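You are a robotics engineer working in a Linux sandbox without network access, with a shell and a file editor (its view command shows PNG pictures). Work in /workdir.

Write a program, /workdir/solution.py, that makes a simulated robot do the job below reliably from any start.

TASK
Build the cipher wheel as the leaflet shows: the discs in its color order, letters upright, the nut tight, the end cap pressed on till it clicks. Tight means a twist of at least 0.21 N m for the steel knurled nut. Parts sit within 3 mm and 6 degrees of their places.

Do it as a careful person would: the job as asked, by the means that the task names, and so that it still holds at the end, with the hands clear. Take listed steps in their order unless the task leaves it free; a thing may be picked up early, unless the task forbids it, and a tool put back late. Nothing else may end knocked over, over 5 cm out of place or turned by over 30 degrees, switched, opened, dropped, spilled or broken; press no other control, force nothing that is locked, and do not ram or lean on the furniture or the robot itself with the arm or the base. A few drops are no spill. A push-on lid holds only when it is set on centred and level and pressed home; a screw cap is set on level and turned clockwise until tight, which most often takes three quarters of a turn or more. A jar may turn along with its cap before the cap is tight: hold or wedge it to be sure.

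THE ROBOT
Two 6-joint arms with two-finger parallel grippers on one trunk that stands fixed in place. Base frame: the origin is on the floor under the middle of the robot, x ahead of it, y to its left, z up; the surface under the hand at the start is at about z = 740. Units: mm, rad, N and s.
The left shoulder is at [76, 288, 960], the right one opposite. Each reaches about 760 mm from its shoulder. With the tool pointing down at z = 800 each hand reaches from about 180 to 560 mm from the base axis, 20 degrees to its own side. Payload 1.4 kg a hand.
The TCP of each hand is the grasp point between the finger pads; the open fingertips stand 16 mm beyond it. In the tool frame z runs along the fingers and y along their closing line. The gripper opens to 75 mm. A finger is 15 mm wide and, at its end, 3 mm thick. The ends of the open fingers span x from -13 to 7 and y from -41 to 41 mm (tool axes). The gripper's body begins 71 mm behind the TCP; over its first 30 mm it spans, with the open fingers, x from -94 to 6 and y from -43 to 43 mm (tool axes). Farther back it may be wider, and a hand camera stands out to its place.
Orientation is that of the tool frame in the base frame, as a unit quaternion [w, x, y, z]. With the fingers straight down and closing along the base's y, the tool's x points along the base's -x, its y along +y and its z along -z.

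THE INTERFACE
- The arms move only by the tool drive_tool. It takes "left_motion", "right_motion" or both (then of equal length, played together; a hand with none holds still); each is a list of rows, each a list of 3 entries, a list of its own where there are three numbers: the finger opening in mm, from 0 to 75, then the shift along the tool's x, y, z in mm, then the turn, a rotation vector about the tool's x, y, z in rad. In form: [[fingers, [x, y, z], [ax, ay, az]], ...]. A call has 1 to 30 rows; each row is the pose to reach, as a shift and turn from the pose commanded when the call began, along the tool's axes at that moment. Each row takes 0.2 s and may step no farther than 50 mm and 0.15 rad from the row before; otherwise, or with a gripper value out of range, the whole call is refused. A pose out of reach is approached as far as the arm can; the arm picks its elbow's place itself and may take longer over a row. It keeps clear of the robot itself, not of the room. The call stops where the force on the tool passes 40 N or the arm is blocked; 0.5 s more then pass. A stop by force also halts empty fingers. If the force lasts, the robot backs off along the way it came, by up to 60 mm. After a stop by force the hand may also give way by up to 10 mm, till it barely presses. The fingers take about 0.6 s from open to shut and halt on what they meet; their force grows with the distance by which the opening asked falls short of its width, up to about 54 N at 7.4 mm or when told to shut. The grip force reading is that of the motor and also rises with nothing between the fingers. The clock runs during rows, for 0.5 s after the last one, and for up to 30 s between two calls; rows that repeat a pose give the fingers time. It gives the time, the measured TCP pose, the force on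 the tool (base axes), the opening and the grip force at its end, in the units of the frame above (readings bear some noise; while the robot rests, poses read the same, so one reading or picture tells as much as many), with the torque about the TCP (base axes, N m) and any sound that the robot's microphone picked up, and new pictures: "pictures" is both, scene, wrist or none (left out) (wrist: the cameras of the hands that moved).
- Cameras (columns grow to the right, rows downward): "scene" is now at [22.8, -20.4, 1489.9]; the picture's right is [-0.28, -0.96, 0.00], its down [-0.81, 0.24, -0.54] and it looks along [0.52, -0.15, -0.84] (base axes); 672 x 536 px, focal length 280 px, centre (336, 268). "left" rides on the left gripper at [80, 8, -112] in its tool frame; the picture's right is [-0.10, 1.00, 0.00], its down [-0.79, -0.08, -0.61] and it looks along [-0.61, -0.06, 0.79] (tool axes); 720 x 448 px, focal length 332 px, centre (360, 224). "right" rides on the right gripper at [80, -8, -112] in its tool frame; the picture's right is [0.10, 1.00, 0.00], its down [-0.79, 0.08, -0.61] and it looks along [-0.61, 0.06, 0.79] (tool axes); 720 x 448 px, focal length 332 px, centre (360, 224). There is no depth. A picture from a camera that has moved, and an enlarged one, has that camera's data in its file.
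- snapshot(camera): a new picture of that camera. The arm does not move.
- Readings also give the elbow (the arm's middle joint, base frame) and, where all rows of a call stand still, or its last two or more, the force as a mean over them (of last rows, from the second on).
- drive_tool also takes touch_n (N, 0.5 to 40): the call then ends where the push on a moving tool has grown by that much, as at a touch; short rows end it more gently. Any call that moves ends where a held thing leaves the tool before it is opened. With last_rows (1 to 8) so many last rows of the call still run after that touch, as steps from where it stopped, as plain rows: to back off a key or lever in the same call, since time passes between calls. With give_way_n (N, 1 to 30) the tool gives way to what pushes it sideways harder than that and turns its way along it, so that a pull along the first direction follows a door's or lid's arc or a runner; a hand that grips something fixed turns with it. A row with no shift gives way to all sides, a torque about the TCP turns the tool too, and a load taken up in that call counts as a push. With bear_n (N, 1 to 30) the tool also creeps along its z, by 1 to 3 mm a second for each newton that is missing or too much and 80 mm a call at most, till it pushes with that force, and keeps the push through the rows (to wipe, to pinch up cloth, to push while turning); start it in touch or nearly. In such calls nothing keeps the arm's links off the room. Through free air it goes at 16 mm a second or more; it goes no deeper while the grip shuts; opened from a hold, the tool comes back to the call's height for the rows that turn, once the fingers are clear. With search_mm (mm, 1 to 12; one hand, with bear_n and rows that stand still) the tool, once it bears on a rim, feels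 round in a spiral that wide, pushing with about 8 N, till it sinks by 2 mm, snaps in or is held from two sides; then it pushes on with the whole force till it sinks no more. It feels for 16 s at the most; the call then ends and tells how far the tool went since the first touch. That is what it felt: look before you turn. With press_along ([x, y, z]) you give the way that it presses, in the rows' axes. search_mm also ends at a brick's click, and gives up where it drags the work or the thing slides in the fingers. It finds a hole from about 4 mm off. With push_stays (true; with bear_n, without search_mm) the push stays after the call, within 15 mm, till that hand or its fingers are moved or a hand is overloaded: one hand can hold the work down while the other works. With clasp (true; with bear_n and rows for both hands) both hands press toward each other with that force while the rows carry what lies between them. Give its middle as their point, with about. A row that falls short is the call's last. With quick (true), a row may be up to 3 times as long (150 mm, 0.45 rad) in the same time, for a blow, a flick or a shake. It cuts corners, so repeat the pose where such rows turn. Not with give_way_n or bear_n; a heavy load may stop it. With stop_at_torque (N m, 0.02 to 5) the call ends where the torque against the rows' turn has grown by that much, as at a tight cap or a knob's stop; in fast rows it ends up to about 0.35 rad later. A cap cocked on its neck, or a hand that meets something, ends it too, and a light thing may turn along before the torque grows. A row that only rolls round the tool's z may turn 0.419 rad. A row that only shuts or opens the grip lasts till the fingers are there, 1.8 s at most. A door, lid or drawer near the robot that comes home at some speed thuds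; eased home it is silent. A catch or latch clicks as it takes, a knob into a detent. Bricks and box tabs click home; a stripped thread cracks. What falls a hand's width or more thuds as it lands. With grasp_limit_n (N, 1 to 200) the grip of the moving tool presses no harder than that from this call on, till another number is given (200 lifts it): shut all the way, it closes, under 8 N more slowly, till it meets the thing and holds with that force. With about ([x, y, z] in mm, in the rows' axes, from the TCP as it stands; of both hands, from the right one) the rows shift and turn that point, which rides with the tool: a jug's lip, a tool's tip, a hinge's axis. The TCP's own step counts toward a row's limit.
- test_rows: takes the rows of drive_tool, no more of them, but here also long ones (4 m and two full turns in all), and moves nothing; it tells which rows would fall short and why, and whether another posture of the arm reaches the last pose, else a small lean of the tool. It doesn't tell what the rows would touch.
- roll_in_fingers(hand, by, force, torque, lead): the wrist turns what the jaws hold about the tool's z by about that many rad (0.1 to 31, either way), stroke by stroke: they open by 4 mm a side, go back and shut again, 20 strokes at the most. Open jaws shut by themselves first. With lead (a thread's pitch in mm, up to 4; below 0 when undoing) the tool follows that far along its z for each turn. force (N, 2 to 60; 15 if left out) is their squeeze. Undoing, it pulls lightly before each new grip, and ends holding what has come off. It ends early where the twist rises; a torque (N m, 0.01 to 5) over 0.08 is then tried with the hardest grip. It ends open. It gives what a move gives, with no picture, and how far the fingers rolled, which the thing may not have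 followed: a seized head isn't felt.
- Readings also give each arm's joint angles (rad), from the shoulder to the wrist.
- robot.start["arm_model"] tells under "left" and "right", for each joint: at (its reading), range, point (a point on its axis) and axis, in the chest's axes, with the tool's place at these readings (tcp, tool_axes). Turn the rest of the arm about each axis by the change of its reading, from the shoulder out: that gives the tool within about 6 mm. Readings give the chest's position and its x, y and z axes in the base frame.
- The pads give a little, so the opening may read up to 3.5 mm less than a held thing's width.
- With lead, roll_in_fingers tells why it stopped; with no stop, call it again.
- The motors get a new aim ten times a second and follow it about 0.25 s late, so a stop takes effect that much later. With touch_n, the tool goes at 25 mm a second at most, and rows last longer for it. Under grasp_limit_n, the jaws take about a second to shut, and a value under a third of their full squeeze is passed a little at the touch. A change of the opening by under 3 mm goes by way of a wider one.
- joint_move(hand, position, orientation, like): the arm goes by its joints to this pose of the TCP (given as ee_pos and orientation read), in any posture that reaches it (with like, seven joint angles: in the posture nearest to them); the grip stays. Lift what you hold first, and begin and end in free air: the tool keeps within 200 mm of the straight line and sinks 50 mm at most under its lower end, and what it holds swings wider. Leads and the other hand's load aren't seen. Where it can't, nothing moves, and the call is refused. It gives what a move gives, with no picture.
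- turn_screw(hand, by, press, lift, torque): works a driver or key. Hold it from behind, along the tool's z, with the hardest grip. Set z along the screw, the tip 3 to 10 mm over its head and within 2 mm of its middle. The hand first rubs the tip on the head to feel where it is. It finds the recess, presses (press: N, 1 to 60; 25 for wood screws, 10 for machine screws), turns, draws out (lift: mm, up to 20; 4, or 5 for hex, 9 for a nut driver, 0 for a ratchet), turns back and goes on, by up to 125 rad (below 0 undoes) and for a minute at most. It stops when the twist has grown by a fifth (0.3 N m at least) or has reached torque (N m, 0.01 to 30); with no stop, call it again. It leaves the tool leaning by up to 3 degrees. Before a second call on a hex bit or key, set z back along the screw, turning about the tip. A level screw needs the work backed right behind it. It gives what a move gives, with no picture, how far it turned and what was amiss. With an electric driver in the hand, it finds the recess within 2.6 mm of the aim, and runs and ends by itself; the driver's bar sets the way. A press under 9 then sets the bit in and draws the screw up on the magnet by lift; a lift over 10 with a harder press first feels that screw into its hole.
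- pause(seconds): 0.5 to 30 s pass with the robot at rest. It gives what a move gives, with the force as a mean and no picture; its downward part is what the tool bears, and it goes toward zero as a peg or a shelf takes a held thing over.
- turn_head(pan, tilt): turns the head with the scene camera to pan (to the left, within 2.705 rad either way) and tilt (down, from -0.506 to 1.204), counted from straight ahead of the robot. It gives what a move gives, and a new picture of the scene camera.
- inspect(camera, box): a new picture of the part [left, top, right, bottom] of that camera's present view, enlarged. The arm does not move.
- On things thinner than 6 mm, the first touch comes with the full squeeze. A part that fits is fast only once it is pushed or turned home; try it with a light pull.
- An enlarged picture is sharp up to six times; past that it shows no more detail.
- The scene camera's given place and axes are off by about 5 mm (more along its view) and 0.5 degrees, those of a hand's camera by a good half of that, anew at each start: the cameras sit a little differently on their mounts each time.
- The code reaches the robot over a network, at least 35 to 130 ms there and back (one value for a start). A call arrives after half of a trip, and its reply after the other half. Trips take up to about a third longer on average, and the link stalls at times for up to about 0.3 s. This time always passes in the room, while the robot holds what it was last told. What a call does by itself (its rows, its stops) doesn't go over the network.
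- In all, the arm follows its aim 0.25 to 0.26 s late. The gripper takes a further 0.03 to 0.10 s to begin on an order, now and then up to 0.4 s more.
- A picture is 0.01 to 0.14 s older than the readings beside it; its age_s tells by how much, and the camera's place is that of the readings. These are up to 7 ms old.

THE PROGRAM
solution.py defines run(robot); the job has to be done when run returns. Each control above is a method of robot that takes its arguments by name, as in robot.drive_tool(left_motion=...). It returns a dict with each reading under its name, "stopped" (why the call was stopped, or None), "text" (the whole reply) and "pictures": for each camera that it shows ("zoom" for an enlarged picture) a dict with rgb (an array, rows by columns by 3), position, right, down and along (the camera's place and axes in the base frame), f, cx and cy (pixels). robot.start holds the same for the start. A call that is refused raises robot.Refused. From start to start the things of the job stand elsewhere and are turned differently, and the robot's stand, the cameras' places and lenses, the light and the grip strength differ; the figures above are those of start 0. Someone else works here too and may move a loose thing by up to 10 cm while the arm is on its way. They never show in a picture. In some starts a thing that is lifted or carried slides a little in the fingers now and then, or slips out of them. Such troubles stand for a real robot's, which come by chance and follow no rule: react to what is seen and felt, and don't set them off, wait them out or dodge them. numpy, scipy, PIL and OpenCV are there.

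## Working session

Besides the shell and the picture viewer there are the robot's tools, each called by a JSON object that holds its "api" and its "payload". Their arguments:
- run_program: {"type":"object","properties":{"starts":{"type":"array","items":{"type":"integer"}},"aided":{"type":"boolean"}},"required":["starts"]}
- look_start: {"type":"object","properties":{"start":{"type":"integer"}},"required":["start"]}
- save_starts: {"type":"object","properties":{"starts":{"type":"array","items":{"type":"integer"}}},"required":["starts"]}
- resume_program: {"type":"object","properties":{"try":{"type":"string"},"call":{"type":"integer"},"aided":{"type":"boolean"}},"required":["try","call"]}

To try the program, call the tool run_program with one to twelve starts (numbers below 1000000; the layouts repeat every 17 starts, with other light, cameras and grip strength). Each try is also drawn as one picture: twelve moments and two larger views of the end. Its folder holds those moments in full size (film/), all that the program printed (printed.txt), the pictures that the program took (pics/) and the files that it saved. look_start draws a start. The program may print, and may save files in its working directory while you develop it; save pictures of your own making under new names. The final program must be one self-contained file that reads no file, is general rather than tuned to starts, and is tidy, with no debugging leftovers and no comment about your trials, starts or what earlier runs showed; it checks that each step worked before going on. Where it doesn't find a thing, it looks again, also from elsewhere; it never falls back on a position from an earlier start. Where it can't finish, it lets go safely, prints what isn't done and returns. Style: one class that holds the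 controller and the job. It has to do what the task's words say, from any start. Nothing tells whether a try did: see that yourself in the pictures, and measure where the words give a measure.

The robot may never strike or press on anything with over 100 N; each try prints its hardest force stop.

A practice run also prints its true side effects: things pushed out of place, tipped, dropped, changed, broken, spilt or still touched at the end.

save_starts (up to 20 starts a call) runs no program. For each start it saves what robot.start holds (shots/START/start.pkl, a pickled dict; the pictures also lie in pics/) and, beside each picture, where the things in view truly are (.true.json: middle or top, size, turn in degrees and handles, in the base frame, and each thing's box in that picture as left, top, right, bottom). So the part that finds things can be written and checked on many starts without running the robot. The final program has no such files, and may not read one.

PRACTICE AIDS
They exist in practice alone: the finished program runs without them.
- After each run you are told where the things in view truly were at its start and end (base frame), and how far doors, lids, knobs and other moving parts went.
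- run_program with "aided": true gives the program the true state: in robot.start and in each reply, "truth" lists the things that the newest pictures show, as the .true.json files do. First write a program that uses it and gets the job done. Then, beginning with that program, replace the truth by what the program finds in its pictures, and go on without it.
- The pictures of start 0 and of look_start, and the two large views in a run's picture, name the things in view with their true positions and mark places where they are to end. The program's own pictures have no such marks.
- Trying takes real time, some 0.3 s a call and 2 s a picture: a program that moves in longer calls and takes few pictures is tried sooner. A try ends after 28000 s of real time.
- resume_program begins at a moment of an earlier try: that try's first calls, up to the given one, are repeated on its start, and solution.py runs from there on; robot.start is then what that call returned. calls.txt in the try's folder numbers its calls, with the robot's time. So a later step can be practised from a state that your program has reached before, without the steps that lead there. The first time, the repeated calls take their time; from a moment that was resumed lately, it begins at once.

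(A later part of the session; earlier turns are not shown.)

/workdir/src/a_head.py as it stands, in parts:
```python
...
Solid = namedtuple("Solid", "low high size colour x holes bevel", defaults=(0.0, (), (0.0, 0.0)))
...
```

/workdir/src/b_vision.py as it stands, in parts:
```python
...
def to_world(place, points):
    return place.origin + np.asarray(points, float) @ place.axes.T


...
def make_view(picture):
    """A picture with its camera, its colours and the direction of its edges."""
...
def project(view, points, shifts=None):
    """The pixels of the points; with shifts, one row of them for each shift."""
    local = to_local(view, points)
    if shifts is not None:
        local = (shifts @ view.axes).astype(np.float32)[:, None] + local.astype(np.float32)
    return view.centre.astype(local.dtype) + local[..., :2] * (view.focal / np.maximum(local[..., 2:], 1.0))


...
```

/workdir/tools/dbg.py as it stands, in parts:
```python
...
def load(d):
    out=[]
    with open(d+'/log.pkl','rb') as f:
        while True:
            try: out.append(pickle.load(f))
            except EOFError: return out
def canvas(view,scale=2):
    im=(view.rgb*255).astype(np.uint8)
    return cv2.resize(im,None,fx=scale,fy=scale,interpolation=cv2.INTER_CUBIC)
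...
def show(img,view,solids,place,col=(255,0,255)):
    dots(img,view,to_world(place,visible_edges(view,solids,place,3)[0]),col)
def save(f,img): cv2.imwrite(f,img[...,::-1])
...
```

```bash
cd /workdir && sed -n 1,330p src/e_job.py
```

```text
# ---------------------------------------------------------------- the job

TILTS = np.arange(0, 41, 5) * DEGREE
TURNS = np.arange(-180, 180, 10) * DEGREE
SURE = 0.22


def make_thing(name, solids, width=0.0, opening=0.0, tip=0.0, seat=0.0, **more):
    """A thing of the job. It is grasped with the fingertips at the height tip, where it is width wide.

    On the foot it belongs at x; its underside meets the foot at the height entry and ends at seat.
    """
    usual = {"place": None, "misses": [], "slot": None, "x": 0.0, "entry": AXLE_TOP, "rise": 44, "tilt": 26 * DEGREE}
    return SimpleNamespace(name=name, solids=solids, width=width, opening=opening, tip=tip, seat=seat, **usual | more)


class CipherWheelBuilder:
    def __init__(self, robot):
        self.robot, self.state, self.random = robot, robot.start, np.random.default_rng(0)
        self.arms = [SimpleNamespace(name=name, side=side, lean=np.eye(3), shift=np.zeros(3), mount=np.zeros(3),
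                                     opening=75.0, held=None, grip=None, grasp=None, parked=False, known=False)
                     for name, side in SIDE.items()]
        self.foot = make_thing("foot", foot_solids(), 7.8, 50, 85, rise=20)
        self.holder = make_thing("post holder", [])
        self.discs = [make_thing(f"{colour} disc", [DISC._replace(colour=colour)], 47, 66, 2.5,
                                 PLATE_TOP + DISC_HEIGHT * level) for level, colour in enumerate(DISC_ORDER)]
        self.posts = [make_thing(f"{name} post", list(POST), 13, 30, 80, POST_SEAT, entry=PLATE_TOP, tilt=31 * DEGREE,
                                 slot=sign * HOLDER_SPAN, x=sign * POST_SPAN)
                      for name, sign in (("first", 1), ("second", -1))]
        self.bridge = make_thing("bridge", [BRIDGE], 23, 45, 2, BRIDGE_SEAT)
        self.nut = make_thing("nut", [NUT], 28, 50, 3, THREAD_TOP)
        self.cap = make_thing("end cap", [CAP], 14.4, 40, 5, CAP_SEAT)
        self.built, self.nut_height, self.heard = [], THREAD_TOP, ""
        self.clutter, self.table = np.zeros((0, 3)), None
        self.update_models()

    # ---- the map

    def update_models(self):
        self.holder.solids = holder_solids([post.slot for post in self.posts if post.slot])
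        self.foot.solids = foot_solids([disc.solids[0].colour for disc in self.discs if disc in self.built],
                                       [post.x for post in self.posts if post in self.built], self.bridge in self.built,
                                       self.nut_height if self.nut in self.built else None, self.cap in self.built)

    def loose_things(self):
        """The things that stand on the table by themselves, the larger ones first."""
        things = [self.foot, self.holder, self.bridge, *self.discs, self.nut, self.cap]
        return [thing for thing in things if thing not in self.built and all(arm.held is not thing for arm in self.arms)]

    def place_of(self, part):
        if not part.slot:
            return part.place
        return frame(to_world(self.holder.place, [part.slot, 0, HOLDER.high - TENON]), axes=self.holder.place.axes)

    def seat_of(self, part, height):
        return frame(to_world(self.foot.place, [part.x, 0, height]), axes=self.foot.place.axes)

    def obstacles(self, without=None):
        points = np.vstack([self.clutter] + [to_world(thing.place, surface_points(thing.solids))
                                             for thing in self.loose_things() if thing.place])
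        if without is None or self.place_of(without) is None:
            return points
        local = to_local(self.place_of(without), points)
        return points[np.all([solid_distance(solid, local) > 1 for solid in without.solids], axis=0)]

    def vacant(self, origins, thing):
        """Those origins at which the thing would not overlap another one."""
        for other in self.loose_things():
            if other is not thing and other.place:
                distance = solid_distance(other.solids[0], to_local(other.place, origins))
                origins = origins[distance > thing.solids[0].size[-1] - 8]
        return origins

    def set_place(self, thing, seen, earlier):
        """Stands the thing on the map's table; of two like ends, the same one stays in front."""
        yaw = yaw_of(seen)
        if earlier:
            yaw = yaw_of(earlier) + wrapped(yaw - yaw_of(earlier), math.pi)
        thing.place = frame([*seen.origin[:2], TABLE], yaw)

    # ---- moving

    def tool(self, arm):
        w, x, y, z = self.state[arm.name + "_orientation"]
        return frame(self.state[arm.name + "_ee_pos"] + arm.shift,
                     axes=arm.lean @ Rotation.from_quat([x, y, z, w]).as_matrix())

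    def pose(self, arm):
        return pose_of(arm, self.tool(arm))

    def gap(self, arm):
        return self.state[arm.name + "_finger_gap"]

    def held_place(self, arm):
        tool = self.tool(arm)
        return frame(to_world(tool, arm.grip.origin), axes=tool.axes @ arm.grip.axes)

    def drive(self, arm, rows, look=False, **options):
        """Plays the rows (opening, shift, turn) and returns why they were stopped, if they were."""
        rows = [[float(opening), list(map(float, shift)), list(map(float, turn))] for opening, shift, turn in rows]
        self.state = self.robot.drive_tool(**{arm.name + "_motion": rows}, pictures="wrist" if look else "none", **options)
        self.heard += str(self.state.get("heard") or "")
        arm.opening, arm.parked = rows[-1][0], False
        if arm.held and self.gap(arm) < arm.held.width - 4:
            lost, arm.held = arm.held, None
            raise RuntimeError(f"the {lost.name} has slipped out of the fingers")
        return self.state["stopped"]

    def move(self, arm, *corners, opening=None, then=None, speed=40, look=False, **options):
        """Goes through the poses at that opening; then is the opening to end with."""
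        opening = arm.opening if opening is None else opening
        start = self.pose(arm)
        poses = eased(np.array([start, *corners]), speed)
        for first in range(0, len(poses), 18):
            chunk, axes = poses[first:first + 18], axes_of(start)
            turns = Rotation.from_matrix(axes.T @ axes_of(chunk)).as_rotvec()
            rows = [(opening, shift, turn) for shift, turn in zip((chunk - start)[:, :3] @ arm.lean.T @ axes, turns)]
            last = first + 18 >= len(poses)
            if last and (look or then is not None):
                rows.append((opening if then is None else then, *rows[-1][1:]))
            stopped = self.drive(arm, rows, look and last, **options)
            if stopped:
                raise RuntimeError(f"the {arm.name} arm was stopped on its way ({stopped})")
            start = chunk[-1]

    def travel(self, arm, goal, opening=None, look=True):
        for other in self.arms:
            if other is not arm:
                self.park(other)
        self.go_round(arm, goal, opening, look)

    def go_round(self, arm, goal, opening, look):
        vias = plan_route(arm, self.pose(arm), goal, self.obstacles(), self.random)
        self.move(arm, *vias, goal, opening=opening, look=look)

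    def park(self, arm):
        """Takes the hand to its side, out of the head's view; with no map yet, close by the shoulder."""
        if arm.parked:
            return
        corners = [np.r_[shoulder_of(arm) + [radius * math.cos(yaw), radius * math.sin(yaw), -10], yaw, 0, 0]
                   for radius, yaw in zip([170] * 4, np.linspace(bearing_of(arm, self.tool(arm).origin),
                                                                 arm.side * 55 * DEGREE, 4))]
        if self.table is None:
            self.move(arm, *corners)
        else:
            self.go_round(arm, corners[-1], None, False)
        arm.parked = True

    def feel_down(self, arm, depth, force, look=False):
        """Lowers the tool by depth at the most, and tells whether it has touched something."""
        down = self.tool(arm).axes.T @ arm.lean @ -UP
        steps = np.linspace(0, depth, min(30, math.ceil(max(depth, 1) / 5)) + 1)[1:]
        return bool(self.drive(arm, [(arm.opening, down * step, np.zeros(3)) for step in steps], look, touch_n=force))

    def set_fingers(self, arm, opening, look=False, **options):
        self.drive(arm, [(opening, np.zeros(3), np.zeros(3))], look, **options)

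    # ---- looking

    def survey(self):
        """Finds the loose things and the clutter around them with the head camera."""
        for arm in self.arms:
            self.park(arm)
        self.state = self.robot.turn_head(pan=0.0, tilt=1.08)
        wide = make_view(self.state["pictures"]["scene"])
        bare = table_mask(wide)
        self.table = table_outline(wide, bare)
        origins = grid(np.arange(180, 720, 3), spread(540, 3), [TABLE])
        origins = origins[depth_inside(self.table, origins) > -5]
        views = [self.zoom(wide, [420, y, TABLE]) for y in (260, -170)]
        earlier = [(thing, thing.place) for thing in self.loose_things()]
        for thing, _ in earlier:
            thing.place = None
        for thing, place in earlier:
            found = [seen for view in views for seen in search_table(view, thing.solids, self.vacant(origins, thing))]
            for seen in found:
                seen.match *= 0.7 ** sum(np.linalg.norm((seen.origin - miss)[:2]) < 20 for miss in thing.misses)
            best = max(found, key=lambda seen: seen.match, default=None)
            if best and best.match > SURE:
                self.set_place(thing, best, place)
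                paint_solids(bare, wide, thing.solids, thing.place, 1, 3)
                for view in views:
                    paint_solids(view.clear, view, thing.solids, best, 0, 1)
        self.clutter = clutter_points(wide, bare, self.table)

    def zoom(self, wide, point, factor=3.2):
        size = np.array(wide.clear.shape[::-1])
        middle = np.clip(project(wide, np.array(point, float)), size / factor / 2, size - size / factor / 2)
        box = [int(value) for value in np.r_[middle - size / factor / 2, middle + size / factor / 2]]
        return make_view(self.robot.inspect(camera="scene", box=box)["pictures"]["zoom"])

    def hand_view(self, arm):
        """The hand camera's picture, set right for the arm's errors, with the hand and its load marked as hidden."""
        view, tool = self.plain_hand_view(arm)
        if arm.held:
            hide_hand(view, tool, self.gap(arm) / 2, front_only=True)
            guess = frame(to_world(tool, arm.grasp.origin), axes=tool.axes @ arm.grasp.axes)
            seen = fit_held(view, tool, arm.held.solids, guess)
            arm.grip = frame(to_local(tool, seen.origin), axes=tool.axes.T @ seen.axes)
            if seen.slid:
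                arm.grasp = arm.grip
            paint_solids(view.clear, view, arm.held.solids, seen, 0, 2)
        hide_hand(view, tool, self.gap(arm) / 2)
        return view

    def plain_hand_view(self, arm):
        pictures = self.state["pictures"]
        if arm.name not in pictures:
            pictures.update(self.robot.snapshot(camera=arm.name)["pictures"])
        view, tool = make_view(pictures[arm.name]), self.tool(arm)
        view.origin = tool.origin + arm.lean @ (view.origin - self.state[arm.name + "_ee_pos"]) - tool.axes @ arm.mount
        view.axes = arm.lean @ view.axes
        return view, tool

    def sight(self, arm, thing, reach, rise=4.0):
        """Measures a standing thing with the hand camera, looking wider if it has been moved. Returns the view."""
        view = self.hand_view(arm)
        lean = (1.5 if thing is self.foot else 0.7) * DEGREE
        seen = locate(view, thing.solids, thing.place, reach, rise, lean)
        if seen.match < 1.5 * SURE:
            origins = self.vacant(thing.place.origin + grid(spread(135, 3), spread(135, 3), [0]), thing)
            for start in search_table(view, thing.solids, origins, 2):
                self.set_place(start, start, thing.place)
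                seen = max(seen, locate(view, thing.solids, start.place, 6, 4, lean), key=lambda place: place.match)
        if seen.match < SURE:
            thing.misses.append(thing.place.origin)
            raise RuntimeError(f"the {thing.name} is not where it was seen")
        self.level(arm, view, seen, turned(np.cross(seen.axes[:, 2], UP)) if thing is self.foot else np.eye(3))
        self.set_place(thing, seen, thing.place)
        return view

    def level(self, arm, view, seen, turn):
        """Corrects the arm's lean by turn, and its height so that what it has seen stands on the table."""
        pivot = self.tool(arm).origin
        rise = (TABLE - (pivot + turn @ (seen.origin - pivot))[2]) * UP
        for place in (view, seen):
            place.origin, place.axes = pivot + turn @ (place.origin - pivot) + rise, turn @ place.axes
        arm.lean, arm.shift = turn @ arm.lean, arm.shift + rise

    def viewpoint(self, arm, point, unrest=0.0):
        """A pose from which the hand camera sees the point; unrest varies the choice."""
        poses = holding_poses(point + 160 * UP, bearing_of(arm, point) + TURNS[12:25], TILTS)
        poses[:, :2] -= (50 + 200 * poses[:, 4:5]) * np.c_[np.cos(poses[:, 3]), np.sin(poses[:, 3])]
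        costs = holding_costs(arm, poses, -15, 75, self.obstacles())
        return poses[np.argmin(costs + unrest * self.random.random(len(costs)))]

    def calibrate(self, arm):
        """Learns from the fingertips and the foot how far the hand and its camera are from their readings."""
        for attempt in range(3):
            self.travel(arm, self.viewpoint(arm, self.foot.place.origin, 3 * attempt), 75)
            arm.mount = np.zeros(3)
            view, tool = self.plain_hand_view(arm)
            tips = fit_fingertips(view, tool, self.gap(arm) / 2)
            arm.mount = to_local(tool, tips.origin)
            view = self.hand_view(arm)
            plate = locate(view, [PLATE], self.foot.place, 45, 16, 4 * DEGREE)
            seen = locate(view, self.foot.solids, plate, 8, 8, 3 * DEGREE)
            if tips.quality > 0.5 and seen.match > 1.5 * SURE:
                self.level(arm, view, seen, self.foot.place.axes @ seen.axes.T)
                arm.shift, arm.known = arm.shift + self.foot.place.origin - seen.origin, True
                return
        raise RuntimeError(f"the {arm.name} camera does not show the foot and the fingertips")

    # ---- choosing hand and pose

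    def holds(self, arm, part, place, rise, opening):
        """The poses in which the arm could hold the part at that place, and their costs, by tilt and yaw."""
        yaws = yaw_of(place) + (np.array([0, math.pi]) if part is self.bridge else TURNS)
        bearing = bearing_of(arm, place.origin)
        poses = holding_poses(place.origin + part.tip * UP, bearing + wrapped(yaws - bearing), TILTS)
        costs = holding_costs(arm, poses, rise, opening, self.obstacles(part))
        return poses.reshape(len(TILTS), -1, 6), costs.reshape(len(TILTS), -1)

    def plan_transfer(self, part, target, rise, most_tilt):
        """The best arm, and its poses to take the part and to bring it to the target; None if there is none."""
        best = SimpleNamespace(cost=np.inf)
        for arm in self.arms:
            take_poses, take = self.holds(arm, part, self.place_of(part), part.rise, part.opening)
            put_poses, put = self.holds(arm, part, target, rise, part.width + 12)
            costs = take[:, :, None] + put[:, None, :] + 0.5 * arm.parked
            costs[TILTS > most_tilt] = np.inf
            if part is self.foot:
                costs[:, ~np.eye(len(TURNS), dtype=bool)] = np.inf
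            tilt, i, j = np.unravel_index(costs.argmin(), costs.shape)
            if costs.min() < best.cost:
                best = SimpleNamespace(cost=costs.min(), arm=arm, take=take_poses[tilt, i], put=put_poses[tilt, j])
        return best if best.cost < np.inf else None

    def plan_assembly(self, part):
        lowest = max(part.seat, DISC_RELEASE) if part in self.discs else part.seat
        return self.plan_transfer(part, self.seat_of(part, lowest), part.entry + 18 - lowest, part.tilt)

    def free_spots(self, part, carrier, site):
        """Free places for the part from where it can be taken to the foot's site, the best first."""
        spots = grid(np.arange(200, 560, 10), np.arange(-340, 440, 10), [TABLE])
        size, builder = np.hypot(*(part.solids[0].size + (0,))[:2]), min(self.arms, key=lambda a: radius_of(a, site.origin))
        taken = np.vstack([self.obstacles(part), to_world(site, surface_points(self.foot.solids))])
        room = cKDTree(taken[:, :2]).query(spots[:, :2])[0] - size
        costs = 10 * shortfall(room, 40) + 10 * shortfall(depth_inside(self.table, spots) - size, 40)
        costs += np.maximum(radius_of(carrier, spots) - 490, 0) / 20 + np.maximum(radius_of(builder, spots) - 450, 0) / 20
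        costs += np.linalg.norm(spots - self.tool(carrier).origin, axis=1) / 1000
        return spots[np.argsort(costs)]

    def plan_site(self):
        """The place for the foot from which the arms reach it and the parts best, and the parts that are in its way."""
        here = self.foot.place
        sites = np.vstack([here.origin, grid(np.arange(280, 520, 10), spread(200, 10), [TABLE])])
        radii = np.array([radius_of(arm, sites) for arm in self.arms])
        costs = np.linalg.norm(sites - here.origin, axis=1) / 150 + 2.0 * (np.arange(len(sites)) > 0)
        costs += (np.maximum(radii - 470, 0) / 80).sum(0) + 20 * (radii.min(0) > 505)
        plate = PLATE._replace(high=200)
        blocking = {}
        for thing in self.loose_things()[1:]:
            points = to_world(thing.place, surface_points(thing.solids[:1]))
            room = solid_distance(plate, (points - sites[:, None]) @ here.axes).min(1)
            direct = np.any([(radius < 520) & (radius_of(arm, thing.place.origin) < 575)
                             for arm, radius in zip(self.arms, radii)], axis=0)
            blocking[thing.name] = room < 14
            if thing is self.holder:
                costs[1:] += 100 * shortfall(room[1:], 40)
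                costs += 20 * ~direct
            else:
                costs += 1.5 * (blocking[thing.name] | ~direct)
        fixed = self.clutter[self.clutter[:, 2] < TABLE + 20]
        room = cKDTree(fixed[:, :2]).query(sites[1:, :2])[0] - math.hypot(*PLATE.size)
        costs[1:] += 10 * shortfall(room, 20) + 100 * shortfall(depth_inside(self.table, sites[1:]), 90)
        best = costs.argmin()
        return frame(sites[best], axes=here.axes), [t for t in self.loose_things()[2:] if best and blocking[t.name][best]]
```

```bash
cd /workdir && sed -n 331,620p src/e_job.py; cat src/z_dev.py; cat tools/dbg.py
```

```text
    # ---- handling

    def take(self, part, planner):
        """Grasps and lifts the part as the planner says, planning anew if it lies elsewhere. Returns the plan."""
        for _ in range(4):
            plan = planner()
            if plan is None:
                return None
            arm, before = plan.arm, self.place_of(part)
            self.travel(arm, raised(plan.take, part.rise), part.opening)
            self.sight(arm, self.holder if part.slot else part, 18)
            if np.linalg.norm(self.place_of(part).origin - before.origin) < 15:
                self.grasp(arm, part, plan.take)
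                return plan
        raise RuntimeError(f"the {part.name} does not stay in its place")

    def grasp_pose(self, part, planned):
        place, yaw = self.place_of(part), planned[3]
        if part is self.bridge:
            yaw += wrapped(yaw_of(place) - yaw, math.pi)
        return holding_poses(place.origin + part.tip * UP, [yaw], [planned[4]])[0]

    def grasp(self, arm, part, planned):
        above = min(max(solid.high for solid in part.solids) - part.tip + 8, part.rise)
        self.move(arm, raised(self.grasp_pose(part, planned), above))
        flat = part.tip < 10
        for force in (4, 8):
            height = to_world(self.tool(arm), FINGERTIP)[2] - TABLE
            touched = self.feel_down(arm, height + 8 if flat else height - part.tip, force, look=True)
            height = to_world(self.tool(arm), FINGERTIP)[2] - TABLE
            if height < (6 if flat else part.tip + 6):
                break
        else:
            raise RuntimeError(f"the fingers do not get down beside the {part.name}")
        if flat and touched:
            arm.shift = arm.shift - height * UP
        self.sight(arm, self.holder if part.slot else part, 5, 0.5 if flat and touched else 3)
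        step = self.grasp_pose(part, planned) - self.pose(arm)
        if np.linalg.norm(step[:2]) > 12:
            raise RuntimeError(f"the {part.name} has been moved")
        self.move(arm, self.pose(arm) + step * [1, 1, 1, 1, 0, 0] + np.r_[0, 0, flat, 0, 0, 0], then=0, grasp_limit_n=200)
        if abs(self.gap(arm) - part.width) > 2.5:
            raise RuntimeError(f"the fingers have not closed on the {part.name}")
        tool, place = self.tool(arm), self.place_of(part)
        arm.grip = arm.grasp = frame(to_local(tool, place.origin) * [1, 0, 1], axes=tool.axes.T @ place.axes)
        arm.held, part.slot, part.last_place, part.place = part, None, place, None
        self.update_models()
        self.move(arm, raised(self.pose(arm), 42 if part is self.foot else 28), speed=15)

    def carrying_pose(self, arm, target, yaw):
        """The tool pose near that yaw which has the held part upright at the target."""
        turn = yaw + math.pi / 2 - math.atan2(arm.grip.axes[1, 1], arm.grip.axes[1, 0])
        if is_angular(arm.held.solids):
            turn += wrapped(yaw_of(target) - turn, math.pi)
        axes = turned(turn * UP) @ arm.grip.axes.T
        return pose_of(arm, frame(target.origin - axes @ arm.grip.origin, axes=axes))

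    def release(self, arm, rise):
        part, arm.held = arm.held, None
        self.set_fingers(arm, part.width + (10 if part in self.posts else 16))
        self.move(arm, raised(self.pose(arm), rise), speed=25, look=True)

    def put_down(self, arm, target, yaw):
        part = arm.held
        self.travel(arm, self.carrying_pose(arm, frame(target.origin + 30 * UP, axes=target.axes), yaw), look=False)
        for force in (10, 14) if part is self.foot else (4, 8):
            self.feel_down(arm, self.held_place(arm).origin[2] - TABLE + 14, force)
            if self.held_place(arm).origin[2] < TABLE + 8:
                break
        else:
            raise RuntimeError(f"something is under the {part.name}")
        self.set_place(part, self.held_place(arm), None)
        self.release(arm, part.rise)
        self.sight(arm, part, 12)

    def relay(self, part, site):
        """Moves a part to a free place that is handy for the foot's site."""
        def planner():
            carrier = min(self.arms, key=lambda arm: radius_of(arm, part.place.origin))
            for spot in self.free_spots(part, carrier, site)[:60:10]:
                target = frame(spot, bearing_of(carrier, spot))
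                plan = self.plan_transfer(part, target, part.rise, TILTS[-1])
                if plan:
                    plan.target = target
                    return plan
            raise RuntimeError(f"the {part.name} is out of reach")

        plan = self.take(part, planner)
        self.put_down(plan.arm, plan.target, plan.put[3])

    def line_up(self, arm, part, yaw):
        """Brings the held part, by eye, just above where it goes in."""
        for look in range(6):
            self.sight(arm, self.foot, 6 if look else 14)
            target, here = self.seat_of(part, part.entry + 6), self.pose(arm)
            step = self.carrying_pose(arm, target, yaw) - here
            if abs(step[3:] * [is_angular(part.solids), 1, 1]).max() < (1.5 + 0.5 * look) * DEGREE:
                step = np.r_[target.origin - self.held_place(arm).origin, 0, 0, 0]
                if -4 < step[2] < 2.5:
                    step[2] = 0
                    if np.linalg.norm(step) < 0.8 + 0.15 * look:
                        return
            self.move(arm, here + step, speed=20, look=True)

    def lower_in(self, arm, part):
        """Lowers the held part by feel, and tells whether it has gone in."""
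        lowest = max(part.seat, DISC_RELEASE) if part in self.discs else part.seat
        for force in (5, 9, None, 9):
            if force:
                self.feel_down(arm, self.held_place(arm).origin[2] - TABLE - lowest + (lowest == part.seat) * 6, force)
            else:
                down = self.tool(arm).axes.T @ -UP
                self.drive(arm, [(0, np.zeros(3), np.zeros(3))] * 3, bear_n=8, search_mm=5, press_along=down.tolist())
            if force and self.held_place(arm).origin[2] < TABLE + lowest + 4:
                return True
        return False

    def press_cap(self, arm):
        for force in (14, 22, 30):
            if self.heard:
                return
            self.feel_down(arm, force + 10, force)
        if not self.heard:
            raise RuntimeError("the end cap does not click")

    # ---- the steps

    def get_ready(self):
        """Calibrates both hands and sets the foot where they reach it."""
        for arm in self.arms:
            if not arm.known:
                self.calibrate(arm)
        site, in_the_way = self.plan_site()
        for part in in_the_way:
            self.relay(part, site)
        if np.linalg.norm(site.origin - self.foot.place.origin) > 10:
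            plan = self.take(self.foot, lambda: self.plan_transfer(
                self.foot, frame(site.origin, axes=self.foot.place.axes), 40, TILTS[-1]))
            if plan is None:
                raise RuntimeError("the foot is out of reach")
            self.put_down(plan.arm, site, plan.put[3])

    def add(self, part):
        if part in self.posts and not any(post in self.built for post in self.posts):
            self.order_posts()
        plan = self.take(part, lambda: self.plan_assembly(part))
        if plan is None and not part.slot:
            self.relay(part, self.foot.place)
            plan = self.take(part, lambda: self.plan_assembly(part))
        if plan is None:
            raise RuntimeError(f"no hand reaches both the {part.name} and the foot")
        arm, self.heard = plan.arm, ""
        for _ in range(3):
            self.travel(arm, self.carrying_pose(arm, self.seat_of(part, part.entry + 18), plan.put[3]))
            self.line_up(arm, part, plan.put[3])
            if self.lower_in(arm, part):
                break
            self.move(arm, raised(self.pose(arm), TABLE + part.entry + 10 - self.held_place(arm).origin[2]), speed=15)
        else:
            raise RuntimeError(f"the {part.name} does not go on")
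        if part is self.cap:
            self.press_cap(arm)
        rise = min(44, TABLE + part.entry + 18 - self.held_place(arm).origin[2]) if part not in self.posts else 40
        self.built.append(part)
        self.update_models()
        self.release(arm, rise)
        view = self.sight(arm, self.foot, 8)
        showing(view, moved(part.solids, part.seat, part.x), self.foot.place, self.foot.solids)

    def order_posts(self):
        """The first post is the nearer one in the holder and goes into the farther hole."""
        arm = min(self.arms, key=lambda arm: radius_of(arm, self.holder.place.origin))
        first, second = self.posts
        if first.slot and second.slot:
            if radius_of(arm, self.place_of(first).origin) > radius_of(arm, self.place_of(second).origin):
                first.slot, second.slot = second.slot, first.slot
        if radius_of(arm, self.seat_of(first, 0).origin) < radius_of(arm, self.seat_of(second, 0).origin):
            first.x, second.x = second.x, first.x

    def stroke_poses(self, yaws, tilt):
        return holding_poses(self.foot.place.origin + (NUT_SEAT + 5) * UP, yaws, [tilt], PAD * UP)

    def plan_strokes(self):
        """The arm, tilt and range of yaws that turn the nut fastest."""
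        best = SimpleNamespace(time=np.inf)
        obstacles = self.obstacles(self.foot)
        for arm in self.arms:
            yaws = bearing_of(arm, self.foot.place.origin) + spread(100, 5) * DEGREE
            for tilt in TILTS[:7]:
                poses = self.stroke_poses(yaws, tilt)
                runs, count = ndimage.label((reach_margin(arm, poses) > 5) & (clearance(poses, obstacles, 44) > 8))
                for run in range(1, count + 1):
                    span = yaws[runs == run]
                    time = 3.5 / (np.ptp(span) + 1e-3) + (2.8 if tilt else 1.0) + tilt + 0.1 * arm.parked
                    if time < best.time and np.ptp(span) > 0.5:
                        best = SimpleNamespace(time=time, arm=arm, tilt=tilt, first=span[-1], last=span[0])
        if best.time == np.inf:
            raise RuntimeError("no hand can turn the nut")
        return best

    def turn_about_axle(self, plan, angle, opening, step=None, **options):
        axis = self.tool(plan.arm).axes.T @ UP if plan.tilt else -UP
        step = step or (0.14 if plan.tilt else 0.4)
        angles = np.linspace(0, angle, math.ceil(abs(angle) / step) + 1)[1:]
        rows = [(opening, np.zeros(3), np.zeros(3))] + [(opening, np.zeros(3), axis * a) for a in angles]
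        return self.drive(plan.arm, rows, about=(PAD * UP).tolist(), **options)

    def twist(self, arm):
        return float(np.dot(self.state[arm.name + "_moment"], UP))

    def tighten(self):
        """Runs the nut down in strokes with a light grip, then twists it tight with a hard one."""
        plan = self.plan_strokes()
        arm = plan.arm
        poses = holding_poses(self.foot.place.origin + (NUT_SEAT + 5) * UP,
                              np.linspace(plan.last, plan.first, 9), TILTS[:7], PAD * UP)
        entry = poses[holding_costs(arm, poses, 30, 44, self.obstacles(self.foot)).argmin()]
        self.travel(arm, raised(entry, 30), 50)
        self.sight(arm, self.foot, 14)
        self.move(arm, self.stroke_poses([entry[3]], entry[4])[0], speed=15)
        self.move(arm, self.stroke_poses([entry[3]], plan.tilt)[0], speed=25, look=True)
        total = 0.0
        while total < 10 * 2 * math.pi:
            self.turn_about_axle(plan, plan.first - self.pose(arm)[3], 44, look=True)
            self.sight(arm, self.foot, 6)
            self.move(arm, self.stroke_poses([plan.first], plan.tilt)[0])
            stopped = self.turn_about_axle(plan, plan.last - plan.first, 0, grasp_limit_n=12, stop_at_torque=0.12)
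            total += plan.first - self.pose(arm)[3]
            self.nut_height = max(NUT_SEAT, THREAD_TOP - NUT_LEAD * total / (2 * math.pi))
            self.update_models()
            if stopped and self.twist_tight(plan):
                self.nut_height = NUT_SEAT
                self.update_models()
                self.set_fingers(arm, 44)
                self.move(arm, self.stroke_poses([self.pose(arm)[3]], entry[4])[0], speed=25)
                return
        raise RuntimeError("the nut does not get tight")

    def twist_tight(self, plan):
        arm = plan.arm
        self.turn_about_axle(plan, max(0.01, plan.last + 1.0 - self.pose(arm)[3]), 44)
        self.set_fingers(arm, 0, grasp_limit_n=200)
        for _ in range(16):
            if self.pose(arm)[3] < plan.last:
                break
            axis = self.tool(arm).axes.T @ UP
            self.drive(arm, [(0, np.zeros(3), -0.05 * axis)] * 4, about=(PAD * UP).tolist())
            if self.twist(arm) > 0.32:
                return True
        return False

    def let_go(self):
        """Frees both hands, setting down what they hold."""
        for arm in self.arms:
            if arm.held:
                part = arm.held
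                spot = self.free_spots(part, arm, self.foot.place or part.last_place)[0]
                self.put_down(arm, frame(spot, bearing_of(arm, spot)), bearing_of(arm, spot))
            elif not arm.parked:
                self.set_fingers(arm, max(arm.opening, self.gap(arm) + 12))
                self.move(arm, raised(self.pose(arm), 25), speed=15)

    def build(self):
        steps = [("set the foot within reach", self.get_ready)]
        steps += [(f"put on the {part.name}", partial(self.add, part))
                  for part in (*self.discs, *self.posts, self.bridge, self.nut)]
        steps += [("tighten the nut", self.tighten), ("press on the end cap", partial(self.add, self.cap))]
        setbacks, surveyed = 0, False
        while steps and setbacks < 2:
            try:
                if not surveyed:
                    self.let_go() if self.table is not None else None
                    self.survey()
                    surveyed = True
                steps[0][1]()
                steps, setbacks = steps[1:], 0
            except (RuntimeError, self.robot.Refused) as trouble:
                print(f"Trying to {steps[0][0]}: {trouble}.")
                setbacks, surveyed = setbacks + 1, False
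        for arm in self.arms:
            self.park(arm)
        print("Not done: " + "; ".join(title for title, _ in steps) + "." if steps else "The cipher wheel is built.")


def run(robot):
    CipherWheelBuilder(robot).build()


# ================================================================ development logging
import pickle, time, traceback, copy, os
np.set_printoptions(precision=1, suppress=True, linewidth=200)
DEV = SimpleNamespace(n=0, t=0.0, truth=[], b=None, pics={}, cpu=time.process_time())
def log(*a):
    with open('log.txt', 'a') as f: print('%3d %5.1f' % (DEV.n, DEV.t), *a, file=f)
def dump(name, obj):
    with open(name, 'ab') as f: pickle.dump(obj, f)
class Proxy:
    def __init__(s, robot): s.r = robot; s.start = robot.start; s.Refused = robot.Refused; s.keep('start', {}, robot.start)
    def keep(s, name, kw, r):
        DEV.t = r.get('t', DEV.t)
        if r.get('truth'): DEV.truth = r['truth']
        dump('log.pkl', (DEV.n, name, {k: v for k, v in r.items() if k != 'pictures'}, kw))
        if name == 'drive_tool':
            h = 'left' if 'left_motion' in kw else 'right'
            extra = [l for l in r['text'].split('\n') if not l.startswith(('t:', 'left_', 'right_', 'chest', 'head pan', 'stops so far', 'stopped', 'truth')) and 'joints allow' not in l]
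            st = r['stopped']
            if st and 'changed by as much' in st: st = 'TOUCH ' + st[11:17]
            opts = {k: v for k, v in kw.items() if k in ('touch_n', 'search_mm', 'stop_at_torque')}
            log('     drive', h[0], len(kw[h + '_motion']), opts or '', np.array(r[h + '_ee_pos']), 'gap', r[h + '_finger_gap'], 'F', r[h + '_force'], 'M', r[h + '_moment'], st or '', [e[:200] for e in extra] or '')
    def __getattr__(s, name):
        def call(**kw):
            r = getattr(s.r, name)(**kw); DEV.n += 1; s.keep(name, kw, r); return r
        return call
def pack(view):
    key = hash(view.rgb[::16, ::16].tobytes())
    if key not in DEV.pics:
        DEV.pics[key] = 'v%03d_%d.png' % (DEV.n, len(DEV.pics)); os.makedirs('views', exist_ok=True)
        cv2.imwrite('views/' + DEV.pics[key], np.uint8(view.rgb[..., ::-1] * 255 + .5), [cv2.IMWRITE_PNG_COMPRESSION, 1])
    return dict(file=DEV.pics[key], origin=view.origin.copy(), axes=view.axes.copy(), focal=view.focal, centre=view.centre, clear=np.packbits(view.clear))
def plain(x):
    if isinstance(x, Solid): return ('Solid', tuple(x))
    if isinstance(x, list): return [plain(v) for v in x]
    return copy.deepcopy(x)
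def spy(name, describe):
    inner = globals()[name]
    def outer(view, *a):
        t = time.process_time(); r = inner(view, *a)
        dump('views.pkl', (DEV.n, name, pack(view), [plain(v) for v in a if not isinstance(v, np.ndarray) or v.size < 50], plain(r), DEV.truth))
        log('   ', name, describe(r, *a), '%.1fs' % (time.process_time() - t))
        return r
    globals()[name] = outer
def deg(v): return np.degrees(v)
spy('locate', lambda r, s, g, *a: '%s m %.2f q %.2f d %s yaw %.1f lean %s' % (s[0].colour, r.match, r.quality, r.origin - g.origin, deg(wrapped(yaw_of(r) - yaw_of(g))), deg(r.axes[:2, 2])))
spy('fit_held', lambda r, t, s, g: '%s m %.2f q %.2f d %s rot %s' % ('SLID' if r.slid else '', r.match, r.quality, (r.origin - g.origin) @ t.axes, deg(Rotation.from_matrix(r.axes @ g.axes.T).as_rotvec() @ t.axes)))
spy('fit_fingertips', lambda r, t, g: 'q %.2f %s' % (r.quality, to_local(t, r.origin)))
spy('showing', lambda r, *a: '%.2f' % r)
spy('search_table', lambda r, s, *a: s[0].colour + ' ' + ' '.join('%.2f@%d,%d' % (p.match, *p.origin[:2]) for p in sorted(r, key=lambda p: -p.match)[:2]))
def true_of(name, near):
    key = {'nut': 'knurled', 'first post': 'brass post', 'second post': 'brass post'}.get(name, name.replace(' disc', ' cipher'))
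    c = [t for t in DEV.truth if key in t['name']]
    return min(c, key=lambda t: np.linalg.norm(np.subtract(t['centre'], near))) if c else None
def trace(name, after=None):
    inner = getattr(CipherWheelBuilder, name)
    def outer(self, *a, **k):
        names = [getattr(v, 'name') for v in a if hasattr(v, 'name')]
        if name in ('add', 'tighten', 'get_ready') and all(not m.held for m in self.arms):
            state = {k: v for k, v in self.__dict__.items() if k not in ('robot', 'state')}
            try: dump('states.pkl', (DEV.n, name, names, pickle.dumps(state)))
            except Exception as e: log('no state', e)
        if not after: log('==' if name in ('add', 'tighten', 'get_ready', 'survey', 'relay', 'let_go') else ' -', name, *names)
        try: r = inner(self, *a, **k)
        except RuntimeError as e:
            if not getattr(e, 'told', 0): log('!!', name, e); e.told = 1
            raise
        if after: after(self, r, *a, **k)
        return r
    setattr(CipherWheelBuilder, name, outer)
def after_sight(self, r, arm, thing, *a, **k):
    if arm.held and thing is self.foot:
        est = self.held_place(arm).origin - self.seat_of(arm.held, 0).origin
        h, f = true_of(arm.held.name, self.held_place(arm).origin + 50 * UP), true_of('foot', 0)
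        if h and f:
            y = f['yaw'] * DEGREE; y = yaw_of(self.foot.place) + wrapped(y - yaw_of(self.foot.place), math.pi)
            tr = np.subtract(h['centre'], f['centre']) - arm.held.x * np.array([math.cos(y), math.sin(y), 0]); tr[2] = h['foot_top_z'][0] - TABLE
            mid = to_world(self.held_place(arm), max(s.high for s in arm.held.solids) / 2 * UP) - self.seat_of(arm.held, 0).origin; mid[2] = est[2]
            log('    OVER est', est, 'true', tr, 'tilt', h['tilt'], 'ERR', mid - tr)
        else: log('    OVER est', est)
def after_plan(self, r, *a):
    log('    plan', r and '%s cost %.1f tilt %.0f take yaw %.0f put yaw %.0f' % (r.arm.name, r.cost, deg(r.take[4]), deg(r.take[3]), deg(r.put[3])))
for name in ('add', 'tighten', 'get_ready', 'survey', 'relay', 'let_go', 'calibrate', 'grasp', 'put_down', 'line_up', 'lower_in', 'release', 'twist_tight', 'press_cap'): trace(name)
trace('sight', after_sight); trace('plan_transfer', after_plan)
trace('plan_site', lambda s, r: log('    site', r[0].origin, 'from', s.foot.place.origin, [t.name for t in r[1]]))
trace('plan_strokes', lambda s, r: log('    strokes', r.arm.name, deg([r.tilt, r.first, r.last])))
trace('calibrate', lambda s, r, arm: log('    lean', deg(Rotation.from_matrix(arm.lean).as_rotvec()), 'shift', arm.shift))
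def run(robot):
    try:
        CipherWheelBuilder(Proxy(robot)).build()
    except Exception:
        log(traceback.format_exc()); print(traceback.format_exc()[-600:])
    log('END cpu %.0f' % (time.process_time() - DEV.cpu))
import sys,pickle,glob,json,time,numpy as np,cv2,math
np.set_printoptions(precision=2,suppress=True,linewidth=170)
for f in sorted(glob.glob('/workdir/src/[a-y]_*.py')): exec(compile(open(f).read(),f,'exec'))
def load(d):
    out=[]
    with open(d+'/log.pkl','rb') as f:
        while True:
            try: out.append(pickle.load(f))
            except EOFError: return out
def canvas(view,scale=2):
    im=(view.rgb*255).astype(np.uint8)
    return cv2.resize(im,None,fx=scale,fy=scale,interpolation=cv2.INTER_CUBIC)
def dots(img,view,P,col=(255,0,255),r=12):
    scale=img.shape[0]/view.rgb.shape[0]
    for u in (project(view,P)+.5)*scale-.5:
        if abs(u).max()<1e4: cv2.circle(img,(int(u[0]*16),int(u[1]*16)),r,col,-1,cv2.LINE_AA,4)
def show(img,view,solids,place,col=(255,0,255)):
    dots(img,view,to_world(place,visible_edges(view,solids,place,3)[0]),col)
def save(f,img): cv2.imwrite(f,img[...,::-1])
def qm(q): return Rotation.from_quat([q[1],q[2],q[3],q[0]]).as_matrix()
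```

```bash
cd /workdir && ls runs/014_start34 runs/014_start34/views | head -40; awk '$1>=117 && $1<=140' runs/014_start34/log.txt | cut -c1-190 | head -70
```

```text
runs/014_start34:
calls.txt
film
film.png
log.pkl
log.txt
pics
printed.txt
solution.py
views
views.pkl

runs/014_start34/views:
v005_0.png
v005_1.png
v006_2.png
v008_3.png
v009_4.png
v011_5.png
v017_6.png
v018_7.png
v020_8.png
v026_9.png
v027_10.png
v029_11.png
v032_12.png
v033_13.png
v034_14.png
v035_15.png
v038_16.png
v041_17.png
v043_18.png
v046_19.png
v047_20.png
v050_21.png
v052_22.png
v054_23.png
v057_24.png
v058_25.png
v059_26.png
117 282.4      drive r 1  [ 503.9 -255.6  877.7] gap 30.1 F [0.8, -0.4, 0.0] M [0.03, 0.02, -0.06]  
118 284.8      drive r 9 {'touch_n': 4} [ 504.4 -255.7  837.3] gap 30.1 F [0.6, -0.5, -0.2] M [0.03, 0.02, 0.0]  
118 284.8     locate grey m 0.62 q 0.73 d [-0.1 -0.4  0. ] yaw -0.1 lean [-0.4  0.7] 0.2s
119 286.2      drive r 2  [ 504.2 -256.2  840.3] gap 13.1 F [-1.0, 0.1, -0.1] M [0.01, 0.0, 0.0]  
120 287.4      drive r 3  [ 504.5 -256.   868.4] gap 13.1 F [-0.2, -0.5, -0.9] M [0.02, 0.0, 0.01]  
121 292.8      drive r 13  [453.8 -51.6 869.7] gap 13.1 F [0.8, 0.5, -0.9] M [0.02, -0.02, -0.01]  
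121 292.8  - line_up right first post
121 292.8     fit_held  m 0.21 q 0.40 d [-0.9 -1.5 -0.2] rot [ 0.3 -0.5 -0. ] 0.2s
121 292.8     locate green m 0.59 q 0.75 d [-1.9  0.4  3.6] yaw -0.2 lean [-0.  0.] 0.4s
121 292.8     OVER est [ 1.4 -3.  32.4] true [ 0.3 -2.2 33. ] tilt 1 ERR [ 1.4 -0.3 -0.6]
122 294.6      drive r 3  [452.5 -47.7 861.6] gap 13.0 F [-0.6, -0.7, -0.6] M [0.01, -0.01, 0.03]  
122 294.6     fit_held  m 0.12 q 0.35 d [-2.4 -1.4  0. ] rot [ 0.2 -1.5 -0. ] 0.2s
122 294.6     locate green m 0.57 q 0.78 d [-1.4  1.5 -0.5] yaw 0.1 lean [0. 0.] 0.2s
122 294.6     OVER est [ 2.8 -1.5 24.7] true [ 0.3  0.8 26. ] tilt 0 ERR [ 1.9 -1.4 -1.3]
123 296.0      drive r 2  [449.5 -47.1 858.6] gap 13.0 F [2.1, 0.5, -1.0] M [0.01, -0.01, 0.03]  
123 296.0     fit_held  m 0.11 q 0.30 d [-0.5 -0.2 -0.2] rot [-0.3 -0.3  0. ] 0.2s
123 296.0     locate green m 0.55 q 0.80 d [0.3 0.2 0.8] yaw 0.0 lean [-0.1 -0.1] 0.2s
123 296.0     OVER est [-1.5  0.9 21. ] true [-2.7  0.8 22. ] tilt 1 ERR [ 1.4  0.1 -1. ]
124 297.3      drive r 2  [451.2 -46.9 859.9] gap 13.0 F [-0.9, -1.0, -1.3] M [0.02, -0.01, -0.01]  
124 297.3     fit_held SLID m 0.21 q 0.39 d [ 7.2  3.5 -0.9] rot [-2.   3.7  0.3] 0.1s
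124 297.3     locate green m 0.63 q 0.82 d [ 0.  -0.9 -0.6] yaw -0.1 lean [0.1 0.1] 0.2s
124 297.3     OVER est [-2.6 10.  23. ] true [-1.7  1.8 24. ] tilt 0 ERR [ 0.6  4.4 -1. ]
125 299.1      drive r 4  [451.7 -50.5 861.4] gap 13.0 F [-0.9, -0.5, -1.1] M [0.05, 0.02, 0.02]  
125 299.1     fit_held SLID m 0.08 q 0.29 d [-1.6 -1.9 -0.8] rot [ 0.8 -1.1 -0.1] 0.1s
125 299.1     locate green m 0.54 q 0.73 d [-0.6  0.9  0.1] yaw 5.3 lean [ 0.1 -0. ] 0.2s
125 299.1     OVER est [-1.1 -6.5 25.4] true [ 1.3 -5.2 25. ] tilt 4 ERR [-2.8 -0.   0.4]
126 300.4      drive r 2  [452.3 -44.  860.8] gap 13.0 F [-2.8, -2.5, -0.3] M [0.03, 0.01, 0.02]  
126 300.4     fit_held  m 0.21 q 0.42 d [ 2.3 -2.6 -0.2] rot [ 1.3  1.4 -0.3] 0.1s
126 300.4     locate green m 0.60 q 0.85 d [-0.3 -0.3 -0.3] yaw -5.2 lean [0.1 0. ] 0.2s
126 300.4     OVER est [-1.4  2.7 25.1] true [ 1.3  1.8 25. ] tilt 4 ERR [-1.4  2.2  0.1]
127 301.7      drive r 2  [453.5 -45.  861. ] gap 13.0 F [-1.3, -1.1, -1.7] M [0.0, 0.01, -0.02]  
127 301.7  - lower_in right first post
128 303.0      drive r 5 {'touch_n': 5} [452.5 -45.6 853.6] gap 13.0 F [-1.5, -0.9, -1.0] M [0.01, 0.01, 0.02] TOUCH row 4  
129 304.1      drive r 4 {'touch_n': 9} [452.5 -45.7 853.4] gap 13.0 F [-1.7, -0.6, -1.2] M [0.01, 0.03, 0.03] TOUCH row 2  
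130 321.4      drive r 3 {'search_mm': 5} [448.2 -47.8 851.2] gap 13.0 F [-0.7, 0.1, 5.6] M [0.03, -0.07, 0.03]  ['the right tool went since the first touch: [-2.3, -2.7, 0.1]']
131 322.5      drive r 3 {'touch_n': 9} [449.  -47.2 852.7] gap 13.0 F [-1.5, -1.3, -1.7] M [-0.01, 0.03, -0.01] TOUCH row 3  
132 323.5      drive r 2  [448.4 -46.9 858.8] gap 13.0 F [-0.4, -0.2, -2.4] M [0.03, -0.03, 0.0]  
133 325.3      drive r 4  [452.3 -49.3 872.1] gap 13.0 F [-1.2, -0.9, -0.3] M [0.03, 0.04, 0.0]  
133 325.3  - line_up right first post
133 325.3     fit_held SLID m 0.22 q 0.38 d [ 4.8  2.1 -1.7] rot [-1.4  2.3  0.2] 0.1s
133 325.3     locate green m 0.52 q 0.85 d [ 1.8 -1.8  0.2] yaw -0.2 lean [-0.1  0. ] 0.2s
133 325.3     OVER est [ 0.7  6.8 37.2] true [ 1.3 -1.2 36. ] tilt 4 ERR [-1.8  5.5  1.2]
134 326.8      drive r 3  [453.4 -52.4 857.1] gap 13.0 F [-1.8, -1.7, -1.4] M [0.02, 0.01, 0.04]  
134 326.8     fit_held  m 0.08 q 0.27 d [-1.1 -0.2  0.2] rot [-0.  -0.7 -0. ] 0.1s
134 326.8     locate green m 0.54 q 0.75 d [-1.   1.  -0.1] yaw 4.0 lean [-0.  0.] 0.2s
134 326.8     OVER est [-0.2 -4.4 22.2] true [ 3.3 -7.2 21. ] tilt 6 ERR [-4.1  3.1  1.2]
135 328.1      drive r 2  [453.5 -47.4 857.8] gap 13.0 F [-1.4, -0.9, -1.1] M [-0.02, 0.0, 0.0]  
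135 328.1     fit_held  m 0.18 q 0.32 d [ 0.2 -0.3  0. ] rot [ 0.3  0.1 -0. ] 0.1s
135 328.1     locate green m 0.56 q 0.87 d [-0.5  0.8  0. ] yaw -3.7 lean [ 0.2 -0. ] 0.2s
135 328.1     OVER est [ 0.9  2.5 22.9] true [ 3.3 -2.2 22. ] tilt 6 ERR [-2.3  4.8  0.9]
136 329.4      drive r 2  [452.5 -49.8 855.9] gap 13.0 F [1.7, 0.8, -0.1] M [0.04, 0.0, -0.01]  
136 329.4     fit_held  m 0.20 q 0.44 d [-3.4  3.8  0.2] rot [-2.2 -2.   0.4] 0.1s
136 329.4     locate green m 0.57 q 0.85 d [ 1.1 -1.1  0.4] yaw -0.2 lean [-0.  -0.1] 0.2s
136 329.4     OVER est [ 3.9  1.8 21. ] true [ 1.3 -4.2 19. ] tilt 6 ERR [-0.1  5.9  2. ]
137 330.7      drive r 2  [448.3 -51.4 856.6] gap 13.0 F [1.9, 1.6, -1.3] M [0.0, 0.02, 0.0]  
137 330.7     fit_held SLID m 0.15 q 0.32 d [-7.1 -1.3 -6. ] rot [-0.1  2.1 -0.1] 0.1s
137 330.7     locate green m 0.53 q 0.83 d [0.2 0.7 0.2] yaw 0.1 lean [-0.2 -0. ] 0.2s
137 330.7     OVER est [-1.9 -6.  28.3] true [-2.7 -6.2 20. ] tilt 6 ERR [ 2.7 -0.9  8.3]
138 332.2      drive r 3  [449.7 -46.2 852.3] gap 13.0 F [-1.7, -0.7, 1.5] M [-0.06, 0.02, 0.0]  
138 332.2     fit_held SLID m 0.07 q 0.23 d [-2.9  0.8 -0.6] rot [-0.5 -1.2  0.1] 0.1s
138 332.2     locate green m 0.62 q 0.86 d [-1.1  0.5 -0.7] yaw 0.9 lean [0.2 0.2] 0.2s
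138 332.2     OVER est [ 3.2 -2.9 25.8] true [-0.7 -2.2 17. ] tilt 6 ERR [ 4.2 -1.7  8.8]
139 333.6      drive r 2  [448.2 -44.3 852.4] gap 13.0 F [0.7, -0.7, 2.3] M [-0.03, 0.0, 0.0]  
139 333.6  - lower_in right first post
140 334.5      drive r 5 {'touch_n': 5} [447.8 -45.  853.7] gap 13.0 F [-2.0, -1.6, -1.0] M [-0.03, -0.02, 0.0] TOUCH row 2  
```

```bash
cd /workdir && cat >> tools/dbg.py <<'EOF'
def unplain(x):
    if isinstance(x,tuple) and len(x)==2 and x[0]=='Solid': return Solid(*x[1])
    if isinstance(x,list): return [unplain(v) for v in x]
    return x
def loadviews(d):
    out=[]
    with open(d+'/views.pkl','rb') as f:
        while True:
            try: n,name,v,a,r,truth=pickle.load(f)
            except EOFError: return out
            out.append(SimpleNamespace(n=n,name=name,v=v,args=unplain(a),result=r,truth=truth,dir=d))
def mkview(e):
    v=e.v; rgb=cv2.imread(e.dir+'/views/'+v['file'])[...,::-1]
    view=make_view(dict(rgb=rgb,right=v['axes'][:,0],down=v['axes'][:,1],along=v['axes'][:,2],position=v['origin'],f=v['focal'],cx=v['centre'][0]+.5,cy=v['centre'][1]+.5))
    view.clear=np.unpackbits(v['clear'])[:view.clear.size].reshape(view.clear.shape).copy()
    return view
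EOF
cat > tools/p1.py <<'EOF'
exec(open('/workdir/tools/dbg.py').read())
es=[e for e in loadviews('runs/014_start34') if e.name=='fit_held' and e.n in (121,123)]
ims=[]
for e in es:
    view=mkview(e); tool,solids,guess=e.args
    im=canvas(view,3); raw=im.copy()
    im[cv2.resize(view.clear,None,fx=3,fy=3,interpolation=0)==0]//=2
    show(im,view,solids,guess,(0,255,255)); show(im,view,solids,e.result)
    c=project(view,to_world(guess,[0,0,50]))*3
    x0=int(c[0]-330); y0=0
    ims.append(np.hstack([raw[300:1300,x0:x0+600],im[300:1300,x0:x0+600]]))
save('view/p1.png',ims[0]); save('view/p2.png',ims[1])
EOF
python3 tools/p1.py
```

```text
(no output)
```

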